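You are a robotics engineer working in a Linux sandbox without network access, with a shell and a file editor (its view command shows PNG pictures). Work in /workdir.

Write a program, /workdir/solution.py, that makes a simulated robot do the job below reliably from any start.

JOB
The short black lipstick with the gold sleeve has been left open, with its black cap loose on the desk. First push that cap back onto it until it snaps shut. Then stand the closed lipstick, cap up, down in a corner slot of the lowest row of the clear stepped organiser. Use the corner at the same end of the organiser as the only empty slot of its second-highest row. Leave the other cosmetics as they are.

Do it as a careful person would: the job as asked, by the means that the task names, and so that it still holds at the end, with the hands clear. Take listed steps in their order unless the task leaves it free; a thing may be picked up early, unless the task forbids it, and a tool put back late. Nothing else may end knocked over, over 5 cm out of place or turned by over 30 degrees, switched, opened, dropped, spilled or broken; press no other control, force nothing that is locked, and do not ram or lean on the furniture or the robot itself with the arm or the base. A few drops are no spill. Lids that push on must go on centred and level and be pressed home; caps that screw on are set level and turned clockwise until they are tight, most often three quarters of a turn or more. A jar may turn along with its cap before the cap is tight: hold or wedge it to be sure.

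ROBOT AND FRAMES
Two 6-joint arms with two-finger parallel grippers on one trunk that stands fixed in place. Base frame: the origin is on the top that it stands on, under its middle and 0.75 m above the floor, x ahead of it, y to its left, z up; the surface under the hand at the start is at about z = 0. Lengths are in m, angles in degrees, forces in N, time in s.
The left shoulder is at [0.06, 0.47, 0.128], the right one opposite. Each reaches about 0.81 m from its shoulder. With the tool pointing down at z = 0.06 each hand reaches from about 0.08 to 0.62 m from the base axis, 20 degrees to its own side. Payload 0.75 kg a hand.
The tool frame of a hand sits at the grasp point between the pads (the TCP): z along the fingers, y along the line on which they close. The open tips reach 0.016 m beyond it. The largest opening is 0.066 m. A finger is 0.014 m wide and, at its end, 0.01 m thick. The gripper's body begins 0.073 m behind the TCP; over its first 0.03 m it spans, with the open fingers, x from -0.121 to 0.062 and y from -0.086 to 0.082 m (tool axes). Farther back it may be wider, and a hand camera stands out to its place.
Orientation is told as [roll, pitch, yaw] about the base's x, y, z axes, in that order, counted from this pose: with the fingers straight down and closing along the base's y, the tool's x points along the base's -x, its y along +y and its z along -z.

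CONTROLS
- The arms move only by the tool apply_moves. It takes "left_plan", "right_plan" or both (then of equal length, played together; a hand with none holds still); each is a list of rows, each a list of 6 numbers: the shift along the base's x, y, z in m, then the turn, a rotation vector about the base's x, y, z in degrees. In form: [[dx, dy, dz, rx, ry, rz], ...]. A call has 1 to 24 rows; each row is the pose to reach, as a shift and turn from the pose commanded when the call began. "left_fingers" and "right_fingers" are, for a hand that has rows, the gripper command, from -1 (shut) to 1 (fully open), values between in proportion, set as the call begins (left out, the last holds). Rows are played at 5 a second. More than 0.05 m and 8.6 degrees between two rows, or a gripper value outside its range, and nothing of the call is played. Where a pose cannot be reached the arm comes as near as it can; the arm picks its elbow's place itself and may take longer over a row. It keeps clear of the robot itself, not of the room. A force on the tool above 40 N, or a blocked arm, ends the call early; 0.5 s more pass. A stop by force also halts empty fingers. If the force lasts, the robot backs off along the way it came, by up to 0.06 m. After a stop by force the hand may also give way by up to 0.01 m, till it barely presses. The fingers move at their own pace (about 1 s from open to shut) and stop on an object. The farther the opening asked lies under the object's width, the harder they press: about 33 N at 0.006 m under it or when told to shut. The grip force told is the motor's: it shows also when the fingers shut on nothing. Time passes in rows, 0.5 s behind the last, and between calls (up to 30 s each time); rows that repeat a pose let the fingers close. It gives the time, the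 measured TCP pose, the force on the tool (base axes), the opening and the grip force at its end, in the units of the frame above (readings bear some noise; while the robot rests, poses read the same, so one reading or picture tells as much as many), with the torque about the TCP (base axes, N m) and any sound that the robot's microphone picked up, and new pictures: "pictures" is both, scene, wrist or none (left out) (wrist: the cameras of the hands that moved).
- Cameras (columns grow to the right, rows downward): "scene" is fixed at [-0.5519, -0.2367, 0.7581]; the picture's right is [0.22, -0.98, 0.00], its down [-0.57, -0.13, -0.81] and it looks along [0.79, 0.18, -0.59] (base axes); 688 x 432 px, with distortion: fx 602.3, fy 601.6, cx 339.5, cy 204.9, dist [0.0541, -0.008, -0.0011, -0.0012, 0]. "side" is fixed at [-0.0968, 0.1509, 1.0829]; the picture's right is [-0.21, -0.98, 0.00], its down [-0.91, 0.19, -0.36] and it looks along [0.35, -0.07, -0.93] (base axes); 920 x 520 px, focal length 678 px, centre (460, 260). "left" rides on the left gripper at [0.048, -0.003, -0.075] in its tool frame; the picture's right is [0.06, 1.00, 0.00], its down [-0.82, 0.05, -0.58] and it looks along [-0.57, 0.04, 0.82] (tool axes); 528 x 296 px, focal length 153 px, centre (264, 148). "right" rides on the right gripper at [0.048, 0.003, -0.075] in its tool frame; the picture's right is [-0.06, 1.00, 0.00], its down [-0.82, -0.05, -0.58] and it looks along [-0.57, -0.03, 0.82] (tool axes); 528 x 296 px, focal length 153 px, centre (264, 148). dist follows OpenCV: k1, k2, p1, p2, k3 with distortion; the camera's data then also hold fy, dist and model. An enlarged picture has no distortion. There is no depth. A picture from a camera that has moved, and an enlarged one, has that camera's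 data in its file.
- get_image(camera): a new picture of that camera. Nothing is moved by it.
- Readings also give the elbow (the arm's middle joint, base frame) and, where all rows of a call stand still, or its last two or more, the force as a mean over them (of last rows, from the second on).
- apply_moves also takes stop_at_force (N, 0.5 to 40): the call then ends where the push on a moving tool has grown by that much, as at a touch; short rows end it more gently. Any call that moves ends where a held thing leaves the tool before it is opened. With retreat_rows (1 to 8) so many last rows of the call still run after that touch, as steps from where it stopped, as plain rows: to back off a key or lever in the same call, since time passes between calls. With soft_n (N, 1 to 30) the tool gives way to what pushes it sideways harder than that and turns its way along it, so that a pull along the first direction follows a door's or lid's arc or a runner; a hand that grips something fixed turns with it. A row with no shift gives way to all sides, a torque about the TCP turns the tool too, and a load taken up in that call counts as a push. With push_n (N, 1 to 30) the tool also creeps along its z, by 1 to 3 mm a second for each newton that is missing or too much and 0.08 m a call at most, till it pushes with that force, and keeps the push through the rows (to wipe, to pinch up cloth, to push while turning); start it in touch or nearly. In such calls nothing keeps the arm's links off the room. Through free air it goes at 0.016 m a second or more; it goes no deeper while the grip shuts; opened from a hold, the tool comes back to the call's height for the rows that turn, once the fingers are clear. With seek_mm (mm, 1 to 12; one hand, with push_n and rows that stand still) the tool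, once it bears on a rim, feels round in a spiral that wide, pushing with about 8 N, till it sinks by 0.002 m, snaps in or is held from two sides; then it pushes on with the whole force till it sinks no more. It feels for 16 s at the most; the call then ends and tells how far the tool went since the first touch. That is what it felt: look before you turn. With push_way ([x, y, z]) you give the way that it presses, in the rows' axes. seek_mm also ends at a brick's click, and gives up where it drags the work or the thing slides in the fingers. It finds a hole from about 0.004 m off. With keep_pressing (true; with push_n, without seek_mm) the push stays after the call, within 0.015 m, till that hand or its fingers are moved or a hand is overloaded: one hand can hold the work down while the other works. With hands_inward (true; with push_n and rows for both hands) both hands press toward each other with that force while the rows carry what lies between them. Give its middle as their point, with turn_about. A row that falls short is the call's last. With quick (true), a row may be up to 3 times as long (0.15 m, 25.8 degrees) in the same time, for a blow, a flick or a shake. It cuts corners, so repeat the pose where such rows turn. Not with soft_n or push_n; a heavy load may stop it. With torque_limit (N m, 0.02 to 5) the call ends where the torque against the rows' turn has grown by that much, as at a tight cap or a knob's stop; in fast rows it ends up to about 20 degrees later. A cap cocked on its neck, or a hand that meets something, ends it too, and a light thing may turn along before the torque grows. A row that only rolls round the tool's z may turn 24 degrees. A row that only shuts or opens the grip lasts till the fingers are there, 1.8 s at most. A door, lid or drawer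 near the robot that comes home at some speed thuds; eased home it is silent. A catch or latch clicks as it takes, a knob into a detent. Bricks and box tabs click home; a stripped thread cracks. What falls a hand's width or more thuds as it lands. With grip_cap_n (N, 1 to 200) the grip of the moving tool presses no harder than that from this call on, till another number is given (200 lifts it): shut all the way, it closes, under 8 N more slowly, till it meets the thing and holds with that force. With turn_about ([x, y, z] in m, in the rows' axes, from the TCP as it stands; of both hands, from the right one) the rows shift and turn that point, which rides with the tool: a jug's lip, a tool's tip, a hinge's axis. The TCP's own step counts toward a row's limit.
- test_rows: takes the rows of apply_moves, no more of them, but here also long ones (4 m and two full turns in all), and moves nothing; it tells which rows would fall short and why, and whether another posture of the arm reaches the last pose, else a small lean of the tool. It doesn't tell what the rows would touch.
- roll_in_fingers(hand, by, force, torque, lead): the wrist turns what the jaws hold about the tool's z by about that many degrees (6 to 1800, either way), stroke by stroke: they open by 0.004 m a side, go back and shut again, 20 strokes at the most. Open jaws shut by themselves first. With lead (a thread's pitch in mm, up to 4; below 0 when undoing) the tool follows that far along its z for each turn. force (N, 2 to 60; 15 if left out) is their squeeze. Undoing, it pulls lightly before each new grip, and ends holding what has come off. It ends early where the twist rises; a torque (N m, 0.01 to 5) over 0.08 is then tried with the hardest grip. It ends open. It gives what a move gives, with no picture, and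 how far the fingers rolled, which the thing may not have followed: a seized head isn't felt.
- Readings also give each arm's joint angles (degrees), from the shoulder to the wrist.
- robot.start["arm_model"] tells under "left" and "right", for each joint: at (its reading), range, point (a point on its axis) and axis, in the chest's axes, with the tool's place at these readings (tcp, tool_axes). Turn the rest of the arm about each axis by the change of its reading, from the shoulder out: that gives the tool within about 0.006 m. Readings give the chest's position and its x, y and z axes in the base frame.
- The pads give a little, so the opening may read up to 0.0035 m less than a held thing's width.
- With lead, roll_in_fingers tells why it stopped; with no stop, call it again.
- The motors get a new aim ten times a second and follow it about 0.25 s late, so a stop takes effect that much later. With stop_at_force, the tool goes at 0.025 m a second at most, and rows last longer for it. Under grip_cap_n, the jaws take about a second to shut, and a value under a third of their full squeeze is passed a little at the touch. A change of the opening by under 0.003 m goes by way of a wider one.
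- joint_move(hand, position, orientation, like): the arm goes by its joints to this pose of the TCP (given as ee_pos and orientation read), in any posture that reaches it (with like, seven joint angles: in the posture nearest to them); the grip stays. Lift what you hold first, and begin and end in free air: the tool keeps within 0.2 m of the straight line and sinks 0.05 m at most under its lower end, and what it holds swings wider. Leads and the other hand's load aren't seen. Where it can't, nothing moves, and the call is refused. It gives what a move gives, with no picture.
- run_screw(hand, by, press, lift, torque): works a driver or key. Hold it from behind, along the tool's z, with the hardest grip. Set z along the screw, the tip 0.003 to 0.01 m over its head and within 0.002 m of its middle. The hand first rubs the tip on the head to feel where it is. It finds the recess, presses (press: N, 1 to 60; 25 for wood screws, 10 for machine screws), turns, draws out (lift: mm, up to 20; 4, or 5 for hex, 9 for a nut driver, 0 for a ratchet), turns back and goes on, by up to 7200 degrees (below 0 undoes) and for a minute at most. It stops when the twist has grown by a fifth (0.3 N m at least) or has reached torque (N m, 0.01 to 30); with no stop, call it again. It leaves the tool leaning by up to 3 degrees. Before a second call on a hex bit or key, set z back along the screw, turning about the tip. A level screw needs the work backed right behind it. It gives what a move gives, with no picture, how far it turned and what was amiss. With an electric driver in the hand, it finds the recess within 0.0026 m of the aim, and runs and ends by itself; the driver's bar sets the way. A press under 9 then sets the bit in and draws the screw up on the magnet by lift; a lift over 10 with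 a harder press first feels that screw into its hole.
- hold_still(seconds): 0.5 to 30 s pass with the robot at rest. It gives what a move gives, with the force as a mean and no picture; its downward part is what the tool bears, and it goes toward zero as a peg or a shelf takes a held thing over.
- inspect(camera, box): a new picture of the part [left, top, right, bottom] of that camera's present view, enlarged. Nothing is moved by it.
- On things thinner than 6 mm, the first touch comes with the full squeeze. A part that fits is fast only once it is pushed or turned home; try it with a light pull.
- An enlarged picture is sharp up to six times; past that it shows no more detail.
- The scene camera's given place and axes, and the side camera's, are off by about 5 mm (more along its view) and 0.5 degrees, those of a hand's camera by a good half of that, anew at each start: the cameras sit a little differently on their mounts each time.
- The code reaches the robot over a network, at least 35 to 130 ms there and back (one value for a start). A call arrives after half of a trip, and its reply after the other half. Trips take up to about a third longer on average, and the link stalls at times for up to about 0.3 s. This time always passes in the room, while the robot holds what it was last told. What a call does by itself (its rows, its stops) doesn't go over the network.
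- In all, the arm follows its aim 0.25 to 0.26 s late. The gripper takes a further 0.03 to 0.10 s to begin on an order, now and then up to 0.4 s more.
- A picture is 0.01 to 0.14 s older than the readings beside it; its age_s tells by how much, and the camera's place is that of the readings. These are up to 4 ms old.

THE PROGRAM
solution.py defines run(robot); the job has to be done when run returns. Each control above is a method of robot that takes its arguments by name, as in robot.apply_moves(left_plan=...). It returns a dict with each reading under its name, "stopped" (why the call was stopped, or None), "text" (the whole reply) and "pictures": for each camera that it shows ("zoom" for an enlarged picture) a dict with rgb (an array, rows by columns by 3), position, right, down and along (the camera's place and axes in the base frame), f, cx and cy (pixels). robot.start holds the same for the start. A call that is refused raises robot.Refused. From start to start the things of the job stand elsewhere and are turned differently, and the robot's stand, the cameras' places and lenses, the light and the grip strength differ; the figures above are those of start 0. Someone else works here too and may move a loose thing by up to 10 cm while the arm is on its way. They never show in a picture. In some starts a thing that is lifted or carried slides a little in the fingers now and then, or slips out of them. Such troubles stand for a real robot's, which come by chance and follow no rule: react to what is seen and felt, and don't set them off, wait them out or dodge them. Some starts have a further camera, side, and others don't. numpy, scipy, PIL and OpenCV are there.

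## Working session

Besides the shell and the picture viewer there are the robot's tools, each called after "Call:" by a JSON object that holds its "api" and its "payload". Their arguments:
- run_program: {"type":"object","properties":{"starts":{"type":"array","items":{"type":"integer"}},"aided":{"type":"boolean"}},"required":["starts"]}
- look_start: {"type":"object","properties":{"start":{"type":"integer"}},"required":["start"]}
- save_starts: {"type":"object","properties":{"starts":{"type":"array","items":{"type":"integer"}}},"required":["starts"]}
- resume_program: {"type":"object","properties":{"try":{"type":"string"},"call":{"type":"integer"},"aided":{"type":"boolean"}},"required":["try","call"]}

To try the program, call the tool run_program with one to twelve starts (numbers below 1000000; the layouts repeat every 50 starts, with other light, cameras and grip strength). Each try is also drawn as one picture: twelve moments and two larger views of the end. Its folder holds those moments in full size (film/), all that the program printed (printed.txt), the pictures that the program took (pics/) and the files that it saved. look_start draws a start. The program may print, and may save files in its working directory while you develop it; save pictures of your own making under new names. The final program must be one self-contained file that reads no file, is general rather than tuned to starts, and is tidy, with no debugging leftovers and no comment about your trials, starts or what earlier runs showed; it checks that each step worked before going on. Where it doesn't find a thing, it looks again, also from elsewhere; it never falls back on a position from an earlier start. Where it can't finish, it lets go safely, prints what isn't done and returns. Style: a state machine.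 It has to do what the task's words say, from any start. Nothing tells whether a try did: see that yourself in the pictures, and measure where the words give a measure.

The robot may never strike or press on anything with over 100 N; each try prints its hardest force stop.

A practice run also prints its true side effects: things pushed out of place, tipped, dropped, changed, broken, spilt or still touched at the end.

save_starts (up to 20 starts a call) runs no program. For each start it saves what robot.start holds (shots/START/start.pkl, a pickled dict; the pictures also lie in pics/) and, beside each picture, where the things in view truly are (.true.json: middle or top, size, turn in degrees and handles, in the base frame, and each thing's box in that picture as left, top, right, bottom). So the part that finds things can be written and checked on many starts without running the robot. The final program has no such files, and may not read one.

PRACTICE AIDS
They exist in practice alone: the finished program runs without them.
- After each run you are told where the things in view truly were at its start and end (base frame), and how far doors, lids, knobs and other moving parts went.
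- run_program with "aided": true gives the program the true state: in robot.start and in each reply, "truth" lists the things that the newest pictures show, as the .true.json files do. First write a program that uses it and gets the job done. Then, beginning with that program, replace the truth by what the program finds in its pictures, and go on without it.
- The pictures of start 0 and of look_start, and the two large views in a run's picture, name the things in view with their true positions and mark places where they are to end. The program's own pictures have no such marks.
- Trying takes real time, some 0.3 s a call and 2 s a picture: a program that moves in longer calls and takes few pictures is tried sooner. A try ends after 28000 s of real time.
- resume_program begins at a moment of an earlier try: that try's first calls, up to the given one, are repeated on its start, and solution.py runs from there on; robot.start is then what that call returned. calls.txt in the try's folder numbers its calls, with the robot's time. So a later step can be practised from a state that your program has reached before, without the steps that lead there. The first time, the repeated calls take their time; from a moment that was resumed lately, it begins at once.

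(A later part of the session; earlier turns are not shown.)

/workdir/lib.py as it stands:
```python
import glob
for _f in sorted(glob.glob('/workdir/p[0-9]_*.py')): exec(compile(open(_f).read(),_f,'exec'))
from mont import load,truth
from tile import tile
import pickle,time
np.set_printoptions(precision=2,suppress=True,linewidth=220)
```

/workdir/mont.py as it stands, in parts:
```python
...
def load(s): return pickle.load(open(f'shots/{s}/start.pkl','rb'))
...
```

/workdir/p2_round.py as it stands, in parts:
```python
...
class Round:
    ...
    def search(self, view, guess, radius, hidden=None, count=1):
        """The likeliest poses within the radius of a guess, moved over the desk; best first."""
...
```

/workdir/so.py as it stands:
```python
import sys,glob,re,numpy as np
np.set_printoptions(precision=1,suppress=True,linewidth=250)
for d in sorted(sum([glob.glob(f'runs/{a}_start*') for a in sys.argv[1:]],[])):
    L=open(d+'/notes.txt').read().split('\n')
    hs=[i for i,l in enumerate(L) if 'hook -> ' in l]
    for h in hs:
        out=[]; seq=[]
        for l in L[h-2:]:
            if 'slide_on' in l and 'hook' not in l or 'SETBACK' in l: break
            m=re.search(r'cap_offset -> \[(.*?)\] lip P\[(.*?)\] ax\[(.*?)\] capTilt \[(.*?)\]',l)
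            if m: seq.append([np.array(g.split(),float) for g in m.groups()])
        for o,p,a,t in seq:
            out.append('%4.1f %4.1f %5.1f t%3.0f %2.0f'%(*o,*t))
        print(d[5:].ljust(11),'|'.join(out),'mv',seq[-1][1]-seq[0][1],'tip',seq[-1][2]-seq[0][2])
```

View /workdir/runs/025_start74/fits1.png

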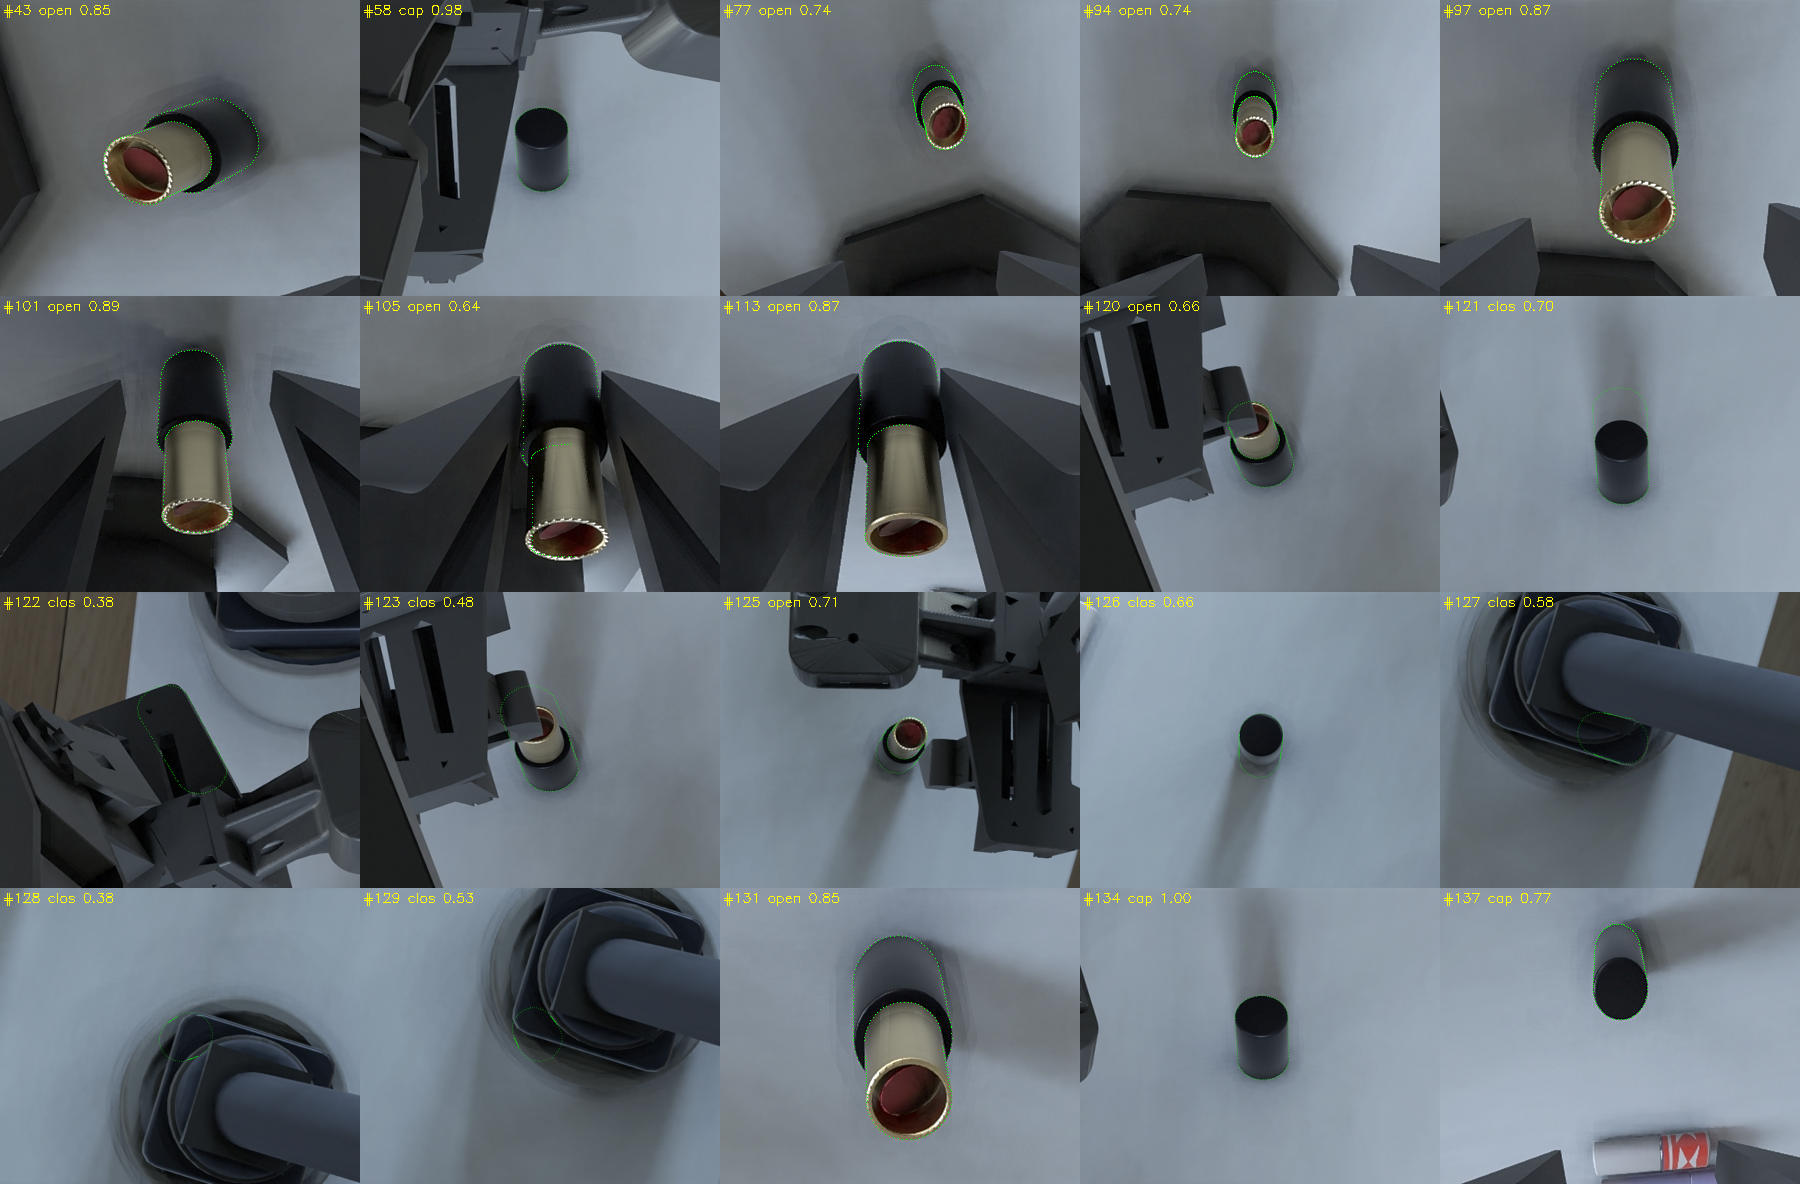

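View /workdir/runs/025_start74/fits3.png

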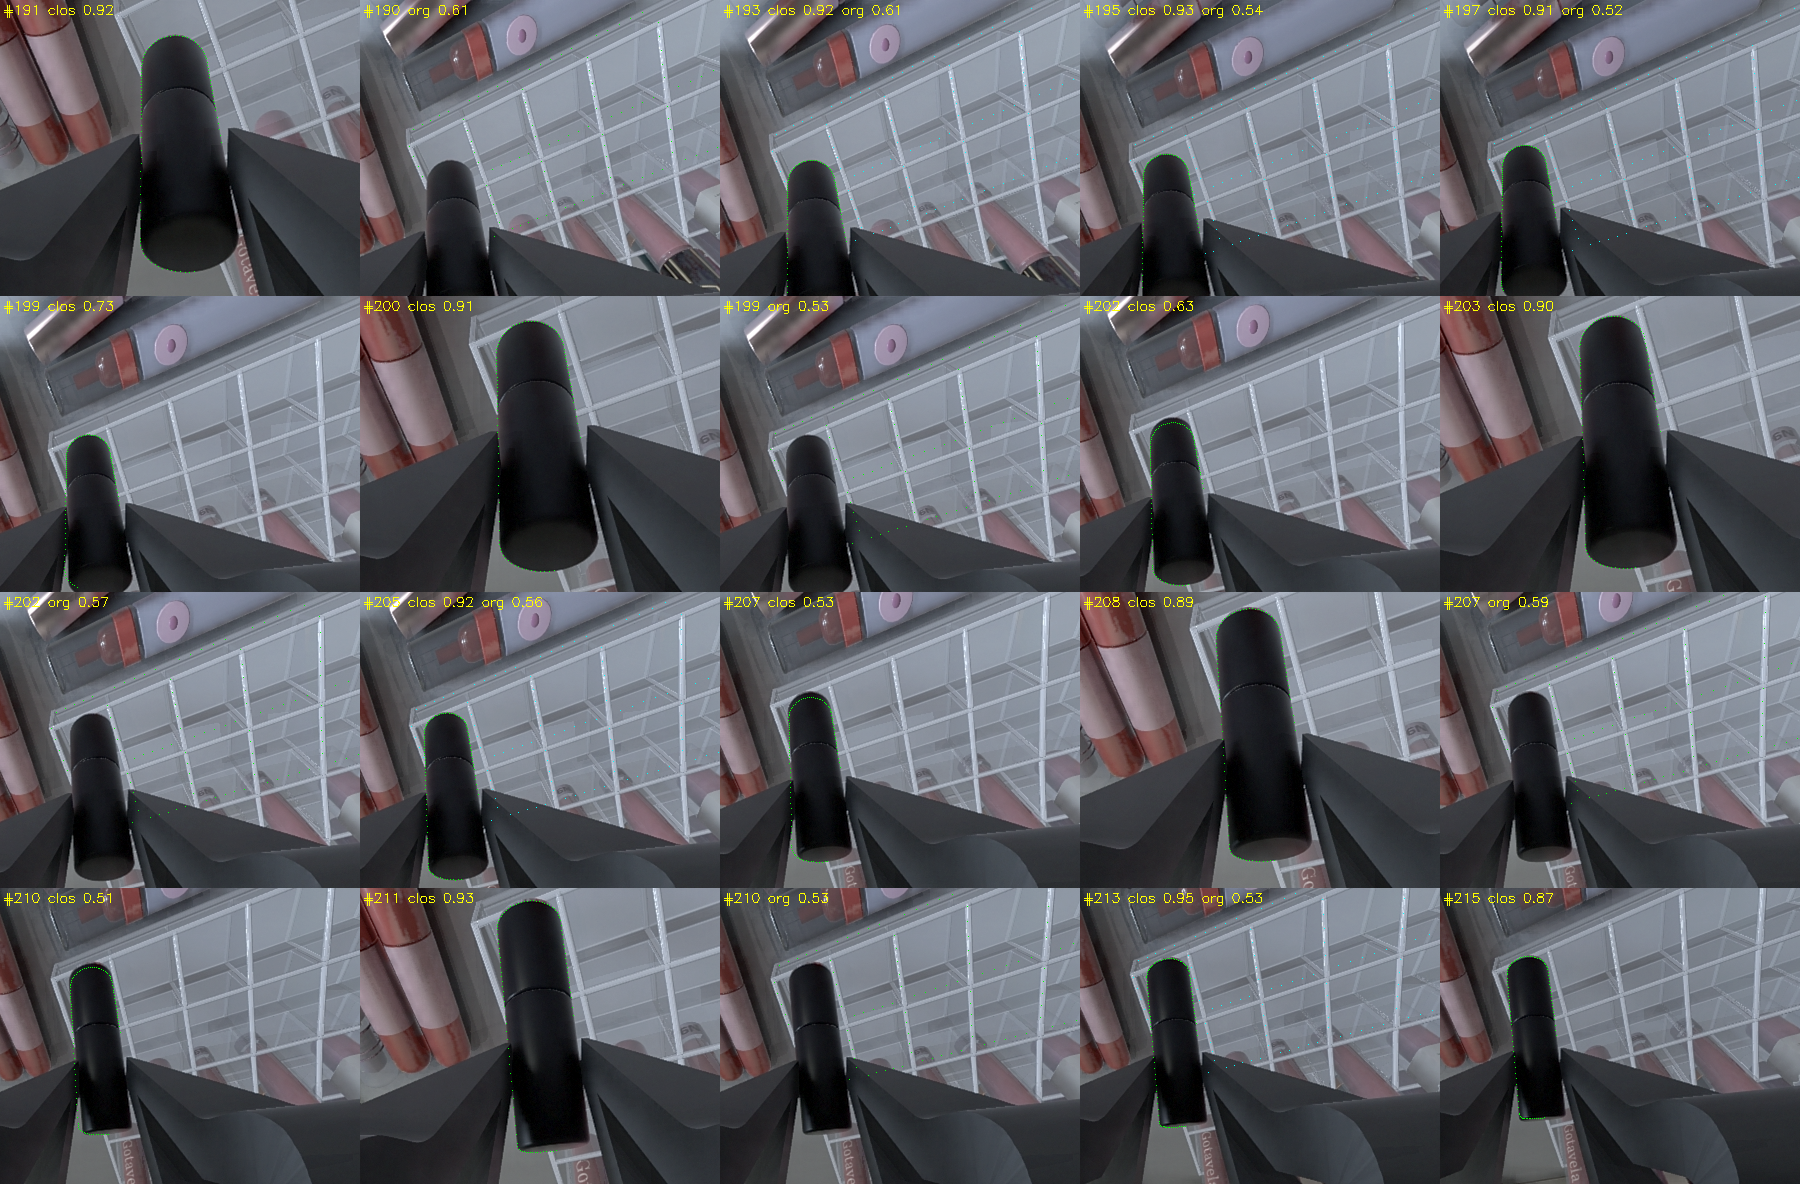

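```bash
cd /workdir; grep -h "slot_offset" runs/02[1-5]_start*/notes.txt | grep -v "^$" | python3 -c "
import sys,re,numpy as np
r=[]
for l in sys.stdin:
    m=re.search(r'slot_offset -> \[(.*?)\].*org=([\d.]+)',l)
    if m: r.append((float(m[1].split()[2]),float(m[2])))
r=np.array(r)
for lo,hi in ((30,60),(20,30),(10,20),(5,10),(-5,5)):
    s=r[(r[:,0]>=lo)&(r[:,0]<hi),1]; print(lo,hi,len(s),np.sort(s)[:22],np.median(s))
"; for d in runs/02[1-5]_start*; do echo $d $(grep -E "slot_offset|find_slot_again" $d/notes.txt | sed -E 's/.*org=([0-9.]+).*/\1/' | tr '\n' ' '); done; python3 so.py 025; grep -n -B14 -A3 SETBACK runs/025_start57/notes.txt | cut -c1-200 | head -90
```

```text
30 60 107 [0.6  0.61 0.61 0.62 0.8  0.82 0.82 0.82 0.83 0.83 0.83 0.83 0.83 0.83
 0.83 0.83 0.84 0.84 0.84 0.84 0.84 0.84] 0.88
20 30 63 [0.54 0.55 0.56 0.81 0.81 0.81 0.81 0.82 0.82 0.82 0.82 0.83 0.83 0.83
 0.83 0.84 0.84 0.84 0.84 0.84 0.84 0.84] 0.86
10 20 71 [0.47 0.52 0.52 0.52 0.53 0.53 0.53 0.53 0.54 0.55 0.56 0.57 0.59 0.72
 0.74 0.76 0.76 0.77 0.77 0.77 0.78 0.78] 0.8
5 10 6 [0.72 0.77 0.79 0.81 0.82 0.84] 0.8
-5 5 102 [0.62 0.68 0.7  0.71 0.72 0.72 0.73 0.73 0.73 0.73 0.73 0.74 0.74 0.74
 0.74 0.74 0.74 0.75 0.75 0.75 0.75 0.76] 0.81
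runs/021_start22 0.97 0.86 0.85 0.78 0.75 0.86
runs/021_start23 0.92 0.86 0.85 0.85 0.76 0.74 0.89
runs/021_start24 0.94 0.84 0.83 0.83 0.83 0.82 0.84 0.77 0.72 0.75 0.73 0.88
runs/021_start3 0.96 0.85 0.87 0.82 0.80 0.74 0.71 0.93
runs/022_start1 0.98 0.84 0.83 0.81 0.77 0.74 0.90
runs/022_start10 0.95 0.83 0.86 0.84 0.72 0.62 0.90
runs/022_start11 0.98 0.88 0.88 0.91 0.85 0.76 0.94
runs/022_start2 0.98 0.84 0.82 0.82 0.79 0.89
runs/022_start4 0.95 0.86 0.85 0.79 0.77 0.92
runs/022_start5 0.96 0.86 0.87 0.86 0.82 0.80 0.73 0.90
runs/022_start7 0.96 0.84 0.85 0.87 0.85 0.74 0.68 0.87
runs/022_start8 1.00 0.88 0.85 0.84 0.77 0.73 0.90
runs/023_start12 0.98 0.92 0.90 0.90 0.89 0.89 0.78 0.75 0.94
runs/023_start13 0.93 0.85 0.86 0.88 0.80 0.74 0.90
runs/023_start14 0.96 0.84 0.84 0.81 0.79 0.78 0.70 0.83
runs/023_start15 0.94 0.87 0.88 0.80 0.78 0.88
runs/023_start17 0.92 0.85 0.81 0.80 0.80 0.81 0.84 0.85 0.82 0.82 0.84 0.83 0.81 0.83 0.84 0.96 0.84 0.80 0.85 0.86 0.81 0.82 0.83 0.83 0.83 0.82 0.81 0.81 0.83 0.83 0.95 0.82 0.85 0.84 0.82 0.83 0.81 0.83 0.81 0.81 0.82 0.84 0.84 0.83 0.82 0.94 0.82 0.83 0.80 0.79 0.81 0.82 0.83 0.84 0.83 0.83 0.82 0.84 0.84 0.82 0.96 0.83 0.83 0.83 0.86 0.80 0.81 0.81 0.82 0.82 0.93
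runs/023_start18 0.96 0.87 0.88 0.86 0.86 0.88 0.79 0.81 0.89
runs/023_start19 0.97 0.86 0.86 0.80 0.77 0.79 0.78 0.76 0.80 0.93
runs/023_start20 0.96 0.88 0.90 0.86 0.79 0.76 0.94
runs/023_start21 0.94 0.87 0.85 0.86 0.82 0.83 0.77 0.78 0.85
runs/023_start25 0.95 0.86 0.86 0.83 0.76 0.74 0.86
runs/023_start6 0.96 0.86 0.85 0.84 0.78 0.72 0.86
runs/023_start9 0.94 0.84 0.85 0.80 0.80 0.92
runs/024_start17 1.00 0.96 0.94 0.93 0.91 0.86 0.81 0.90
runs/024_start26 1.00 0.94 0.89 0.93 0.93 0.93 0.90 0.81 0.80 0.81 0.89
runs/024_start27 1.00 0.96 0.95 0.93 0.87 0.85 0.82 0.84 0.91
runs/024_start28 0.96 0.97 0.92 0.90 0.90 0.80 0.78 0.78 0.89
runs/024_start29
runs/024_start30 0.98 0.97 0.92 0.91 0.93 0.81 0.77 0.79 0.88
runs/024_start31 0.93 0.94 0.92 0.92 0.92 0.92 0.84 0.88 0.79 0.75 0.88
runs/024_start32 0.98 0.96 0.93 0.92 0.89 0.82 0.76 0.95
runs/024_start33 1.00 0.97 0.92 0.93 0.92 0.88 0.82 0.80 0.80 0.91
runs/024_start34 0.89 0.91 0.85 0.84 0.83 0.80 0.78 0.72 0.87
runs/024_start36 1.00 0.95 0.94 0.93 0.87 0.90 0.83 0.83 0.82 0.81 0.96
runs/024_start37 1.00 0.95 0.92 0.90 0.90 0.89 0.90 0.82 0.81 0.79 0.90
runs/025_start13 1.00 0.93 0.94 0.93 0.90 0.82 0.80 0.78 0.91
runs/025_start29 1.00 0.95 0.90 0.90 0.84 0.85 0.81 0.79 0.79 0.92
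runs/025_start31 0.93 0.95 0.91 0.93 0.92 0.91 0.88 0.89 0.80 0.73 0.92
runs/025_start39 1.00 0.97 0.92 0.92 0.91 0.90 0.81 0.73 0.91
runs/025_start57 1.00 0.94 0.93 0.93 0.84 0.83 0.82 0.81 0.87
runs/025_start62 1.00 0.96 0.96 0.96 0.94 0.96 0.92 0.85 0.80 0.82 0.91
runs/025_start74 0.99 0.93 0.61 0.61 0.54 0.52 0.53 0.57 0.56 0.59 0.53 0.53 0.47 0.52 0.54 0.52 1.00 0.95 0.62 0.60 0.56 0.55 0.55 0.53 0.80 0.88 0.86 0.88 0.88 0.92 0.91 0.88 1.00 0.95 0.89 0.91 0.93 0.93 0.87 0.78 0.74 0.94
runs/025_start79 1.00 0.96 0.91 0.94 0.89 0.89 0.87 0.84 0.82 0.91
025_start13  4.1  0.4   0.5 t 20 -0| 0.7  0.0   0.1 t 22 -1| 1.0 -0.0  -1.2 t 24  0| 0.5  0.1  -0.7 t 15  2| 0.3  0.0  -1.0 t  7  2| 0.3 -0.0  -3.0 t  1  2| 0.2  0.1  -6.3 t  2 -0| 0.1  0.0 -10.0 t  1  0 mv [ 0.9 -5.  -2.1] tip [ 1.2 -0.1]
025_start29  3.8  0.0   0.3 t 20 -1| 0.6 -0.2   0.0 t 22 -0| 0.7  0.0  -1.4 t 22  1| 0.3  0.1  -1.2 t 14  3| 0.2  0.0  -1.1 t  6  5| 0.2 -0.0  -3.0 t -0  2| 0.2  0.0  -6.1 t  1 -0| 0.1  0.0  -9.7 t  1 -0 mv [ 1.6 -5.6 -2.9] tip [ 1.1 -0.4]
025_start31  3.6  0.2  -0.1 t 20 -2| 0.9 -0.1  -0.8 t 24 -3| 0.8 -0.1   0.4 t 22  0| 0.4  0.1  -1.2 t 16  2|-0.0  0.0  -2.2 t  8  2|-0.5  0.1  -5.2 t  4 -1|-0.4  0.1  -9.5 t -0  0 mv [-6.4  0.5  0.7] tip [-0.2  0.1]
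025_start39  4.4 -0.3   1.1 t 20 -1| 0.7 -0.1   0.9 t 22 -0| 0.7 -0.0  -0.9 t 22  1| 0.4  0.1  -0.8 t 15  2| 0.3  0.0  -1.3 t  7  1| 0.2 -0.0  -3.8 t  1  2| 0.2 -0.1  -7.4 t  1  1| 0.1  0.0 -10.7 t  1 -1 mv [ 1.9 -0.3  0.7] tip [ 1.2 -1. ]
025_start57  3.6  0.4   0.5 t 20 -1| 1.2  0.1   0.1 t 25 -2| 1.1  0.2   2.1 t 23  0|-1.8 -1.1   2.0 t 13  2|-0.7 -1.5   1.1 t  7  2|-1.2 -1.0   0.1 t  1  2|-1.2 -1.1   0.1 t  0  2|-1.2 -1.2   0.0 t  1  2|-1.0 -1.3   0.3 t  1  1|-1.0 -1.4   0.4 t  1  1|-1.1 -1.4   0.3 t  1  1|-1.2 -1.4   0.2 t  1  2 mv [ 1.6 -4.2 -5.2] tip [0.9 0.5]
025_start57  3.9 -0.4   1.3 t 20 -1| 1.1 -0.6   2.6 t 23 -0| 1.2  0.1  -0.1 t 23  1| 0.7  0.0   0.2 t 15  3| 0.6 -0.4   0.5 t  7  2| 0.5 -0.5   0.5 t  1  4| 0.5 -0.7   0.4 t  1  3| 0.4 -0.8   0.3 t  1  2| 0.3 -0.9   0.3 t  1  3| 0.2 -0.9   0.3 t  1  2| 0.3 -1.0   0.4 t  1  2| 0.1 -1.1   0.3 t  2  2 mv [ 2.9  0.2 -5.2] tip [1.5 1.3]
025_start57  2.9  0.5   0.1 t 20 -1| 1.1  0.1   0.0 t 23 -1| 1.0  0.0  -0.1 t 22  2| 1.0 -0.2   0.9 t 14  3| 1.5 -0.9   0.8 t  7  2| 0.7 -1.2   0.7 t  1  3| 0.5 -1.4   0.4 t  1  2| 0.6 -1.4   0.4 t  1  2| 0.5 -1.5   0.4 t  1  2| 0.4 -1.6   0.4 t  2  2| 0.3 -1.6   0.3 t  1  2| 0.3 -1.6   0.4 t  1  2 mv [ 3.5 -1.2 -5.1] tip [1.1 0.7]
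025_start57  3.5  0.6   0.5 t 20 -1| 1.2  0.1   0.1 t 23 -2| 1.2  0.2  -0.7 t 23  1| 0.8 -0.0   0.5 t 15  2| 0.4  0.1  -0.7 t  7  4| 0.4  0.0  -1.5 t  0  4| 0.3  0.0  -5.3 t  1  0| 0.2  0.0  -9.1 t -0  0 mv [ 1.7 -6.7 -4.8] tip [-0.2  0.4]
025_start62  3.9  0.4   1.1 t 20 -0| 0.8  0.0   1.1 t 22 -0| 0.8  0.1  -1.1 t 22  2| 0.3  0.1  -0.6 t 14  3| 0.2  0.0  -0.8 t  7  3| 0.3 -0.0  -2.6 t -1  3| 0.2 -0.1  -5.8 t  1  1| 0.1 -0.0  -9.8 t  2  0 mv [ 1.1 -5.1 -4. ] tip [ 1.5 -0.2]
025_start74  3.2  0.1  -0.1 t 20 -2| 0.8  0.1  -0.3 t 23 -2| 0.6  0.2  -1.3 t 22  1| 0.3  0.1  -1.8 t 16  1| 0.1  0.0  -4.3 t  6  1| 0.2  0.2  -9.4 t  1 -1 mv [-2.8  3.1  3.2] tip [ 1.  -0.6]
025_start79  4.2  0.6   1.1 t 19 -0| 0.7 -0.0   0.8 t 21 -1| 0.8  0.0  -1.3 t 23  1| 0.4  0.1  -0.7 t 13  1| 0.3  0.0  -1.2 t  6  3| 0.4 -0.0  -2.6 t  0  2| 0.3  0.0  -6.0 t  1 -0| 0.4 -0.1  -8.8 t  1  0 mv [ 2.  -6.  -6.8] tip [1.  0.3]
21-#49 t=56 cap_offset -> [4.9 0.7 4.2] lip P[  69.8 -273.9    6.7] ax[-2.6 -0.7] capTilt [19.8 -0.1] cap=1.00 open=0.94
22-#51 t=58 cap_offset -> [3.6 0.4 0.5] lip P[  69.6 -273.9    6.9] ax[-2.7 -0.7] capTilt [20.4 -1.2] cap=1.00 open=0.94
23-#53 t=60 cap_offset -> [1.2 0.1 0.1] lip P[  69.7 -274.4    7.3] ax[ 2.3 -0.3] capTilt [24.9 -1.7] cap=1.00 open=0.94
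24-#53 t=60 hook -> slide_on 
25-#55 t=62 cap_offset -> [1.1 0.2 2.1] lip P[  70.  -274.2    6.8] ax[ 0.8 -0.4] capTilt [22.6  0.5] cap=1.00 open=0.95
26-#57 t=64 cap_offset -> [-1.8 -1.1  2. ] lip P[  70.6 -275.8    5. ] ax[-2.5  0.3] capTilt [13.1  1.6] cap=0.83 open=0.92
27-#59 t=67 cap_offset -> [-0.7 -1.5  1.1] lip P[  71.2 -278.1    3.3] ax[-2.1  0.5] capTilt [6.7 1.7] cap=1.00 open=0.90
28-#61 t=69 cap_offset -> [-1.2 -1.   0.1] lip P[  71.  -279.9    1.7] ax[-1.9  0.5] capTilt [0.8 1.7] cap=1.00 open=0.89
29-#63 t=72 cap_offset -> [-1.2 -1.1  0.1] lip P[  71.2 -279.5    1.7] ax[-2.4  0.7] capTilt [0.5 2.4] cap=1.00 open=0.85
30-#65 t=74 cap_offset -> [-1.2 -1.2  0. ] lip P[  71.  -278.7    1.7] ax[-2.1 -0.2] capTilt [0.7 1.5] cap=1.00 open=0.85
31-#67 t=76 cap_offset -> [-1.  -1.3  0.3] lip P[  71.1 -278.4    1.7] ax[-1.8 -0.6] capTilt [1.1 1.1] cap=1.00 open=0.87
32-#69 t=78 cap_offset -> [-1.  -1.4  0.4] lip P[  71.  -278.4    1.8] ax[-1.9 -0.5] capTilt [1.  1.2] cap=1.00 open=0.85
33-#71 t=80 cap_offset -> [-1.1 -1.4  0.3] lip P[  71.2 -278.     1.7] ax[-1.4 -0.7] capTilt [1.4 0.8] cap=1.00 open=0.88
34-#73 t=83 cap_offset -> [-1.2 -1.4  0.2] lip P[  71.2 -278.1    1.7] ax[-1.8 -0.2] capTilt [1.1 1.5] cap=1.00 open=0.88
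35:#73 t=83 SETBACK in slide_on : the cap did not go over the sleeve | cap=1.00 open=0.88
36:#77 t=88 SETBACK in measure_load : the closed lipstick cannot be made out in the fingers | clos=0.74
37-#78 t=88 measure_load -> None held P[ 8.3 -1.3 31.5] ax[-13.5   0.7] w=18.6 cap=1.00
38-#78 t=88 recover -> take_stock 
39-#80 t=88 find -> open lipstick P[  57.4 -275.2    0. ] ax[0. 0.] open=0.94
--
48-#92 t=100 cap_offset -> [ 3.6 -0.6  0.5] lip P[  69.9 -271.6    6.8] ax[-2.7 -0.7] capTilt [20.3 -1.3] cap=1.00 open=0.95
49-#94 t=102 cap_offset -> [ 3.9 -0.4  1.3] lip P[  70.4 -271.4    6.7] ax[-2.6 -0.7] capTilt [20.2 -0.9] cap=1.00 open=0.96
50-#96 t=104 cap_offset -> [ 1.1 -0.6  2.6] lip P[  70.6 -272.1    6.7] ax[0.5 0.2] capTilt [22.8 -0.2] cap=1.00 open=0.95
51-#96 t=104 hook -> slide_on 
52-#98 t=106 cap_offset -> [ 1.2  0.1 -0.1] lip P[  70.6 -272.1    6.8] ax[2.  0.2] capTilt [23.4  1.3] cap=1.00 open=0.97
53-#100 t=108 cap_offset -> [0.7 0.  0.2] lip P[  71.1 -273.8    5.2] ax[-0.1  1.9] capTilt [15.2  2.9] cap=1.00 open=0.93
54-#102 t=110 cap_offset -> [ 0.6 -0.4  0.5] lip P[  72.1 -273.9    3. ] ax[-1.7  1.3] capTilt [7.  2.5] cap=1.00 open=0.88
55-#104 t=112 cap_offset -> [ 0.5 -0.5  0.5] lip P[  71.9 -274.7    1.8] ax[-1.4  1.9] capTilt [1.2 3.5] cap=1.00 open=0.87
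56-#106 t=115 cap_offset -> [ 0.5 -0.7  0.4] lip P[  72.  -273.7    1.6] ax[-1.5  1.3] capTilt [1.2 3. ] cap=1.00 open=0.90
57-#108 t=117 cap_offset -> [ 0.4 -0.8  0.3] lip P[  72.6 -273.3    1.6] ax[-1.2  0.3] capTilt [1.4 1.9] cap=1.00 open=0.87
58-#110 t=119 cap_offset -> [ 0.3 -0.9  0.3] lip P[  72.5 -272.9    1.7] ax[-1.4  0.8] capTilt [1.4 2.7] cap=1.00 open=0.88
59-#112 t=121 cap_offset -> [ 0.2 -0.9  0.3] lip P[  73.  -272.3    1.5] ax[-1.5  0.5] capTilt [1.2 2.2] cap=1.00 open=0.87
60-#114 t=124 cap_offset -> [ 0.3 -1.   0.4] lip P[  73.1 -271.9    1.4] ax[-1.7  0.2] capTilt [1.  1.9] cap=1.00 open=0.85
61-#116 t=126 cap_offset -> [ 0.1 -1.1  0.3] lip P[  73.3 -271.2    1.5] ax[-1.1  0.6] capTilt [1.7 2.5] cap=1.00 open=0.88
62:#116 t=126 SETBACK in slide_on : the cap did not go over the sleeve | cap=1.00 open=0.88
63:#120 t=131 SETBACK in measure_load : the closed lipstick cannot be made out in the fingers | clos=1.00
64-#121 t=131 measure_load -> None held P[ 8.3 -1.4 31.5] ax[-13.5   0.7] w=18.6 cap=1.00
65-#121 t=131 recover -> take_stock 
66-#123 t=131 find -> open lipstick P[  59.8 -268.2    0. ] ax[0. 0.] open=0.98
--
73-#131 t=140 cap_offset -> [3.6 0.4 4.9] lip P[  72.5 -264.9    6.8] ax[-2.6 -0.6] capTilt [19.7  0.2] cap=1.00 open=0.96
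74-#133 t=142 cap_offset -> [2.9 0.5 0.1] lip P[  72.5 -264.9    6.8] ax[-2.7 -0.6] capTilt [20.5 -0.9] cap=1.00 open=0.95
75-#135 t=144 cap_offset -> [1.1 0.1 0. ] lip P[  72.6 -264.8    6.8] ax[-0.3 -0.6] capTilt [22.7 -1.2] cap=1.00 open=0.95
76-#135 t=144 hook -> slide_on 
77-#137 t=146 cap_offset -> [ 1.   0.  -0.1] lip P[  72.7 -265.3    6.6] ax[-0.1  0.6] capTilt [21.7  1.5] cap=1.00 open=0.98
78-#139 t=148 cap_offset -> [ 1.  -0.2  0.9] lip P[  73.4 -266.9    5. ] ax[-1.4  1.8] capTilt [13.9  2.8] cap=1.00 open=0.95
79-#141 t=150 cap_offset -> [ 1.5 -0.9  0.8] lip P[  75.1 -267.6    3.1] ax[-1.8  0.5] capTilt [6.7 1.6] cap=1.00 open=0.92
80-#143 t=153 cap_offset -> [ 0.7 -1.2  0.7] lip P[  74.8 -269.2    1.7] ax[-1.5  1.7] capTilt [1.  3.4] cap=1.00 open=0.86
81-#145 t=155 cap_offset -> [ 0.5 -1.4  0.4] lip P[  74.9 -268.5    1.6] ax[-1.6  0.8] capTilt [1.2 2.5] cap=1.00 open=0.87
82-#147 t=158 cap_offset -> [ 0.6 -1.4  0.4] lip P[  75.1 -267.9    1.6] ax[-1.8  0.1] capTilt [1.1 1.7] cap=1.00 open=0.86
83-#149 t=160 cap_offset -> [ 0.5 -1.5  0.4] lip P[  75.5 -267.4    1.5] ax[-1.6  0. ] capTilt [1.2 1.6] cap=1.00 open=0.88
84-#151 t=162 cap_offset -> [ 0.4 -1.6  0.4] lip P[  75.7 -266.9    1.4] ax[-1.1  0.3] capTilt [1.6 2. ] cap=1.00 open=0.87
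85-#153 t=165 cap_offset -> [ 0.3 -1.6  0.3] lip P[  76.  -266.5    1.6] ax[-1.7  0.4] capTilt [0.9 2.1] cap=1.00 open=0.89
86-#155 t=167 cap_offset -> [ 0.3 -1.6  0.4] lip P[  76.  -266.1    1.7] ax[-1.6  0.1] capTilt [1.1 1.9] cap=1.00 open=0.87
87:#155 t=167 SETBACK in slide_on : the cap did not go over the sleeve | cap=1.00 open=0.87
88:#159 t=172 SETBACK in measure_load : the closed lipstick cannot be made out in the fingers | clos=1.00
89-#160 t=172 measure_load -> None held P[ 8.3 -1.4 31.6] ax[-13.6   0.8] w=18.6 cap=1.00
90-#160 t=172 recover -> take_stock 
91-#162 t=172 find -> open lipstick P[  62.7 -262.9    0. ] ax[0. 0.] open=0.99
```

```bash
cd /workdir; cat > mv.py <<'E'
import sys,pickle,numpy as np
np.set_printoptions(precision=2,suppress=True,linewidth=250)
M=pickle.load(open(f'runs/{sys.argv[1]}/moves.pkl','rb'))
for m in M:
    if int(sys.argv[2])<=m['n']<=int(sys.argv[3]):
        D=np.degrees
        print(m['n'],int(m['free']),'want',D(m['path'][-1]-m['start']),'got',D(m['end']-m['start']),'sag',D(m['sag'])[1:3],'fr',D(m['fr'])[1:3],'q',D(m['end'])[1:3])
E
python3 mv.py 025_start57 35 75;python3 mv.py 025_start57 85 104; python3 mv.py 025_start57 125 145; grep -n "cap_offset\|spot" runs/025_start57/notes.txt | sed -n 1,10p | cut -c1-150; ls *.py; cat arm1.py | head -60
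```

```text
36 0 want [-0.   -7.23 -6.89 -1.71 13.98  2.69] got [ 0.03 -7.27 -6.62 -1.53 13.84  2.69] sag [-1.12 -0.25] fr [0.9  0.33] q [  8.46 103.42]
43 1 want [ 22.52 -35.98  32.44 -24.01  18.85 146.94] got [ 22.5  -36.76  32.36 -23.68  18.52 146.78] sag [-1.12 -0.25] fr [0.9  0.33] q [-28.3  135.77]
46 1 want [ 17.48  13.87   4.29 -14.83   1.94  26.01] got [ 17.41  14.04   4.33 -14.59   1.67  25.99] sag [-0.65 -0.21] fr [0.9  0.33] q [-14.26 140.1 ]
48 1 want [ 0.68  1.07  0.48 -1.4  -1.9   2.06] got [ 0.86  1.36  0.42 -1.35 -1.74  2.21] sag [-0.76 -0.23] fr [0.9  0.33] q [-12.9  140.52]
50 1 want [-0.47  1.74 -0.46  0.   -0.    0.  ] got [-0.48  1.77 -0.41 -0.03 -0.08  0.07] sag [-0.86 -0.21] fr [0.84 0.34] q [-11.13 140.1 ]
52 0 want [-1.82 -0.08 -0.03 -0.   -0.    0.  ] got [-1.99 -0.05 -0.05 -0.05  0.03 -0.27] sag [-0.87 -0.23] fr [0.84 0.35] q [-11.18 140.06]
54 0 want [ 0.89 -1.89  1.7  -0.86 -1.75 -0.16] got [ 0.71 -2.51  1.46 -0.64 -1.32 -0.43] sag [-0.87 -0.23] fr [0.84 0.35] q [-13.69 141.52]
56 0 want [-5.39 -3.53  0.96  3.6  -4.55 -7.1 ] got [-5.21 -4.26  0.97  3.44 -4.17 -6.77] sag [-0.87 -0.23] fr [0.84 0.35] q [-17.95 142.48]
58 0 want [-6.44 -2.84  0.99  5.16 -4.42 -8.73] got [-6.47 -3.53  0.88  5.05 -4.02 -8.97] sag [-0.87 -0.23] fr [0.84 0.35] q [-21.48 143.36]
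60 0 want [-6.11 -1.81  1.    5.38 -3.51 -8.21] got [-6.3  -2.91  1.01  5.25 -3.12 -8.87] sag [-0.87 -0.23] fr [0.84 0.35] q [-24.39 144.38]
62 0 want [ 0.47  0.9   0.42  0.12 -0.54  1.  ] got [ 0.44 -0.02  0.11 -0.36 -0.26  0.6 ] sag [-0.87 -0.23] fr [0.84 0.35] q [-24.41 144.49]
64 0 want [-0.05  1.    0.24  0.46 -0.32  0.33] got [-0.12 -0.02  0.02  0.11 -0.01  0.03] sag [-0.87 -0.23] fr [0.84 0.35] q [-24.43 144.51]
66 0 want [ 0.04  1.2   0.08  0.34 -0.35  0.29] got [ 0.    0.04 -0.   -0.11  0.01  0.06] sag [-0.87 -0.23] fr [0.84 0.35] q [-24.39 144.5 ]
68 0 want [-0.05  1.26  0.09  0.43 -0.49  0.19] got [-0.12 -0.04 -0.02  0.07 -0.06  0.03] sag [-0.87 -0.23] fr [0.84 0.35] q [-24.43 144.49]
70 0 want [ 0.1   1.29  0.09  0.36 -0.39  0.18] got [-0.27  0.2  -0.16  0.06  0.04 -0.66] sag [-0.87 -0.23] fr [0.84 0.35] q [-24.22 144.33]
72 0 want [ 0.29  1.16  0.2   0.28 -0.48  0.76] got [ 0.24  0.04 -0.   -0.17 -0.11  0.32] sag [-0.87 -0.23] fr [0.84 0.35] q [-24.18 144.33]
74 0 want [ 0.   -4.98 -6.99  1.48 11.36 -4.05] got [ 0.06 -5.42 -7.11  1.34 11.72 -3.94] sag [-0.87 -0.23] fr [0.84 0.35] q [-29.6  137.22]
85 1 want [ 20.9   14.73   3.21 -16.37   2.97  29.9 ] got [ 20.87  14.73   3.07 -16.29   3.1   29.77] sag [-0.82 -0.28] fr [0.86 0.39] q [-13.96 139.37]
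87 1 want [ 0.45  0.86  0.96 -1.52 -2.67  2.11] got [ 0.51  0.98  1.02 -1.42 -2.55  2.14] sag [-0.81 -0.2 ] fr [0.86 0.39] q [-12.98 140.39]
89 1 want [-0.19  1.89 -0.57  0.    0.   -0.  ] got [-0.08  1.62 -0.32 -0.14  0.02  0.15] sag [-0.86 -0.23] fr [0.84 0.37] q [-11.36 140.07]
91 1 want [-0.03  0.19 -0.2   0.   -0.   -0.  ] got [-0.22  0.47 -0.42  0.06  0.02 -0.01] sag [-0.76 -0.31] fr [0.89 0.42] q [-10.89 139.65]
93 1 want [ 0.25 -0.23  0.16 -0.    0.    0.  ] got [ 0.27 -0.61  0.28 -0.03 -0.06  0.14] sag [-0.86 -0.24] fr [0.84 0.38] q [-11.5  139.94]
95 0 want [-1.9  -0.08 -0.02  0.    0.   -0.  ] got [-1.9  -0.58 -0.01 -0.11 -0.07 -0.03] sag [-0.73 -0.28] fr [0.76 0.35] q [-12.07 139.92]
97 0 want [ 0.61 -0.87  1.66 -0.8  -1.72 -0.3 ] got [ 0.25 -1.58  1.77 -0.74 -1.94 -0.52] sag [-0.73 -0.28] fr [0.76 0.35] q [-13.65 141.7 ]
99 0 want [-5.15 -3.47  0.54  3.93 -3.75 -7.22] got [-5.27 -3.86  0.61  3.91 -3.85 -7.27] sag [-0.73 -0.28] fr [0.76 0.35] q [-17.51 142.3 ]
101 0 want [-6.15 -3.11  0.91  5.13 -3.91 -8.41] got [-6.02 -3.47  0.74  4.93 -3.87 -8.36] sag [-0.73 -0.28] fr [0.76 0.35] q [-20.98 143.04]
103 0 want [-6.47 -1.59  0.76  5.53 -3.35 -8.66] got [-6.52 -2.48  0.52  5.43 -3.14 -8.73] sag [-0.73 -0.28] fr [0.76 0.35] q [-23.47 143.56]
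125 1 want [-2.4   1.46 -1.48  3.47  1.04 -2.91] got [-2.3   1.38 -1.36  3.42  0.99 -2.69] sag [-0.73 -0.28] fr [0.76 0.35] q [-27.19 135.26]
128 1 want [ 20.48  14.42   3.16 -16.87   3.46  29.28] got [ 20.24  14.59   2.93 -16.72   3.43  29.08] sag [-0.7  -0.32] fr [0.78 0.38] q [-12.6  138.19]
130 1 want [ 0.68  0.75  1.03 -1.58 -2.53  2.26] got [ 0.73  0.66  1.16 -1.7  -2.51  2.55] sag [-0.81 -0.18] fr [0.78 0.38] q [-11.94 139.35]
132 1 want [-0.03  1.85 -0.41  0.   -0.    0.  ] got [-0.04  1.85 -0.28 -0.1   0.    0.16] sag [-0.77 -0.22] fr [0.8  0.35] q [-10.09 139.07]
134 0 want [-1.56 -0.06 -0.02  0.    0.   -0.  ] got [-1.13  0.02 -0.02 -0.08 -0.07  0.15] sag [-0.77 -0.27] fr [0.8  0.38] q [-10.07 139.05]
136 0 want [-0.26 -1.53  1.3  -0.58 -1.71 -0.75] got [-0.09 -1.78  1.18 -0.46 -1.66 -0.8 ] sag [-0.77 -0.27] fr [0.8  0.38] q [-11.85 140.23]
138 0 want [-5.47 -3.89  0.89  3.98 -4.07 -7.2 ] got [-5.21 -4.38  0.78  4.1  -3.88 -7.3 ] sag [-0.77 -0.27] fr [0.8  0.38] q [-16.23 141.01]
140 0 want [-6.44 -2.91  1.1   5.04 -4.28 -8.29] got [-6.46 -3.54  0.9   5.13 -4.08 -8.73] sag [-0.77 -0.27] fr [0.8  0.38] q [-19.76 141.91]
142 0 want [-6.28 -1.46  0.88  5.28 -3.46 -8.22] got [-6.14 -2.5   0.78  5.2  -3.31 -8.23] sag [-0.77 -0.27] fr [0.8  0.38] q [-22.26 142.69]
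144 0 want [ 0.07  0.89  0.51  0.06 -0.35  0.3 ] got [ 0.23  0.04  0.08 -0.35 -0.05  0.02] sag [-0.77 -0.27] fr [0.8  0.38] q [-22.22 142.77]
8:#28 t=25 spot -> P[ 88.9 -54.6  -3.1] ax[-1.9  2.5] cap=0.93
9:#31 t=28 spot -> P[ 85.8 -52.2  -3. ] ax[-1.6  2.1] cap=0.93
10:#34 t=32 spot -> P[ 84.4 -51.1  -2.7] ax[-1.4  1.8] cap=0.93
18:#45 t=52 spot -> P[  73.5 -281.5    1.9] ax[-2.5  0.6] open=0.88
19:#47 t=54 spot -> P[  70.3 -274.4    6.7] ax[-2.6 -0.7] open=0.95
21:#49 t=56 cap_offset -> [4.9 0.7 4.2] lip P[  69.8 -273.9    6.7] ax[-2.6 -0.7] capTilt [19.8 -0.1] cap=1.00 open=0.94
22:#51 t=58 cap_offset -> [3.6 0.4 0.5] lip P[  69.6 -273.9    6.9] ax[-2.7 -0.7] capTilt [20.4 -1.2] cap=1.00 open=0.94
23:#53 t=60 cap_offset -> [1.2 0.1 0.1] lip P[  69.7 -274.4    7.3] ax[ 2.3 -0.3] capTilt [24.9 -1.7] cap=1.00 open=0.94
25:#55 t=62 cap_offset -> [1.1 0.2 2.1] lip P[  70.  -274.2    6.8] ax[ 0.8 -0.4] capTilt [22.6  0.5] cap=1.00 open=0.95
26:#57 t=64 cap_offset -> [-1.8 -1.1  2. ] lip P[  70.6 -275.8    5. ] ax[-2.5  0.3] capTilt [13.1  1.6] cap=0.83 open=0.92
arm1.py
dev.py
fr.py
kin.py
lib.py
mont.py
mv.py
o1.py
o2.py
o3.py
o4.py
o5.py
o6.py
o7.py
o8.py
p0_head.py
p1_geo.py
p2_round.py
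p3_org.py
p4_arm.py
p5_hand.py
p6_job.py
plot.py
pv.py
sl.py
sm.py
so.py
solution.py
summ.py
t1.py
t2.py
t3.py
t4.py
t5.py
tile.py
v1.py
x_map.py
import pickle
R0=np.diag([-1.,1.,-1.])
def rmat(o): return Rot.from_euler('xyz',o,degrees=True).as_matrix()@R0
def euler(R): return Rot.from_matrix(R@R0).as_euler('xyz',degrees=True)
def turn(Ra,Rb): return Rot.from_matrix(Rb@Ra.T).as_rotvec()
def rot(v): return Rot.from_rotvec(v).as_matrix()
def align(a,b):
    c=np.cross(a,b); s=np.linalg.norm(c)
    return rot(c/max(s,1e-12)*np.arctan2(s,a@b))
class Rec:
    def __init__(s,r): s._r=r; s.start=r.start; s.Refused=r.Refused; s.log=[('start',{},r.start)]
    def __getattr__(s,n):
        def f(**k):
            o=getattr(s._r,n)(**k); s.log.append((n,k,o)); return o
        return f
    def note(s,**k): s.log.append(('note',k,{}))
    def dump(s): pickle.dump(s.log,open('log.pkl','wb'))
BAND=np.radians([.15,.85,.35,.08,.2,.15]); SOFT=np.radians([.08,.13,.08,.1,.15,.15]); KP=np.array([230,120,230.])
class Arm:
    def __init__(s,robot,side):
        s.robot=robot; s.side=side; s.K=Kin(robot.start,side)
        s.read(robot.start); s.cp,s.cR=s.p.copy(),s.R.copy(); s.mid=np.zeros(6)
        v=View(robot.start['pictures'][side]); s.cam_p=(v.eye-s.p)@s.R; s.cam_R=v.axes@s.R; s.wide=v
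    def read(s,o):
        s.o=o; s.p=np.array(o[s.side+'_ee_pos']); s.R=rmat(o[s.side+'_orientation'])
        s.q=s.K.ik(s.p,s.R,np.radians(o[s.side+'_joint angles'])[s.K.keep])
        s.force=np.array(o[s.side+'_wrist_force']); s.width=o[s.side+'_gripper_width']
        s.J=s.K.fk(s.q,True)[2]; s.tau=-s.J.T@np.r_[s.force,np.cross(-.2*s.R[:,2],s.force)]
    def play(s,poses,width=None,**k):
        rows=[np.r_[p-s.cp,np.degrees(turn(s.cR,R))].tolist() for p,R in poses]
        if width is not None: k[s.side+'_fingers']=float(np.clip(width/.033-1,-1,1))
        o=s.robot.apply_moves(**{s.side+'_plan':rows},**k); s.read(o); s.cp,s.cR=poses[-1]
        if o['stopped']: s.cp,s.cR=s.p.copy(),s.R.copy(); print('stopped',o['stopped'])
        if o.get('heard'): print('heard',o['heard'])
        return o
    def learn(s,gain=.6):
        est=s.K.ik(s.cp,s.cR,s.q)-s.q; est[1:3]-=s.tau[1:3]/KP[1:3]
        s.mid+=gain*(est-s.mid)
    def jump(s,p,R):
        o=s.robot.joint_move(hand=s.side,position=list(map(float,p)),orientation=euler(R).tolist()); s.read(o); s.cp,s.cR=np.array(p),R; s.learn(1)
    def move(s,p,R,step=.015,free=True,rest=True,n=1,**k):
        q1=s.K.ik(p,R,s.q); dq=q1-s.q; d=p-s.p; w=turn(s.R,R)
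        n=int(max(n,np.ceil(np.linalg.norm(d)/step),np.ceil(np.linalg.norm(w)/np.radians(5))))
        qs=[s.q]
        for i in range(1,n+1): qs.append(s.K.ik(s.p+d*i/n,rot(w*i/n)@s.R,qs[-1]))
        way=[np.tanh((b-a)*n/SOFT) for a,b in zip(qs,qs[1:])]
        rows=[q+s.mid+BAND*x for q,x in zip(qs[1:],way)]; rows+=[rows[-1]]*2
        if rest: rows+=[q1+s.mid]
        o=s.play([s.K.fk(q) for q in rows],**k)
        if free and rest and not o['stopped']: s.learn()
        return o
    def shift(s,point,d,**k):
        """moves the tool point by d with waist, shoulder and elbow alone"""
        Jp=(s.J[:3]+np.cross(s.J[3:].T,s.R@point).T)[:,:3]
        q=s.q.copy(); q[:3]+=np.linalg.solve(Jp,d)
        return s.move(*s.K.fk(q),**k)
    def settle(s,p,R,tol=.0007,tries=4,**k):
        for i in range(tries):
            if np.linalg.norm(p-s.p)<tol and np.linalg.norm(turn(s.R,R))<np.radians(.8): break
            if np.linalg.norm(turn(s.R,R))<np.radians(.6): s.shift(np.zeros(3),p-s.p,**k)
```

```bash
cd /workdir; cat fr.py; cat sm.py | head -30
```

```text
from lib import *
import types
d=load(0); arm=Arm(types.SimpleNamespace(start=d),'right')
R=[]
for k,f in enumerate(sorted(glob.glob('runs/02[1-9]_start*/moves.pkl'))):
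    for m in pickle.load(open(f,'rb')):
        if not m['free']: continue
        ch=np.diff(np.vstack([m['start'],m['path']]),axis=0); way=(np.sign(ch)*(np.abs(ch).sum(0)>np.radians(.08)))[-1]
        dd=np.degrees(m['path'][-1]-m['start']); need=np.degrees(m['sag']+m['fr']*way+m['path'][-1]-m['end'])
        tool,J=arm.chain(m['end']); wrist=tool.at(-.15); Jw=J[:3]+np.cross(J[3:].T,wrist-tool.p).T
        R.append((k,dd,way,need,Jw[2],m['end']))
K=np.array([r[0] for r in R]); D,W,N,T,Q=(np.array([r[i] for r in R]) for i in range(1,6))
for j in range(6):
    ok=(np.abs(D[:,j])>.5)&(W[:,j]==np.sign(D[:,j])); t=T[ok,j]; w=W[ok,j]; n=N[ok,j]; k=K[ok]
    for nm,X in (('const',np.c_[t*0+1,w]),('tau',np.c_[t*0+1,w,t,np.abs(t)*w]),('prop',np.c_[t,w,np.abs(t)*w])):
        c=np.linalg.lstsq(X,n,rcond=None)[0]; r=n-X@c
        per=np.array([np.linalg.lstsq(np.c_[t*0+1,w][k==i],r[k==i],rcond=None)[0] for i in np.unique(k)])
        r2=r-dot(per[np.searchsorted(np.unique(k),k)],np.c_[t*0+1,w])
        print(j,nm,ok.sum(),c,'rms %.3f'%r.std(),'per-start sd',per.std(0),'rest %.3f'%r2.std(),'t range',np.array([t.min(),t.max()]))
import sys,glob,re
for d in sorted(glob.glob(f'runs/{sys.argv[1]}_start*')):
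    L=open(d+'/notes.txt').read().split('\n')
    print('==',d,L[-2][:60])
    pat=sys.argv[2] if len(sys.argv)>2 else 'SETBACK|STOPPED|REFUSED|HEARD|Error|empty|capping_yaw|set_down'
    for l in L:
        if re.search(pat,l): print('  ',l[:190])
    print(' cap looks:',sum('cap_offset' in l for l in L),' slot looks:',sum('slot_offset' in l for l in L), '| last:',([l for l in L if 'slot_offset' in l] or [''])[-1][:60])
```

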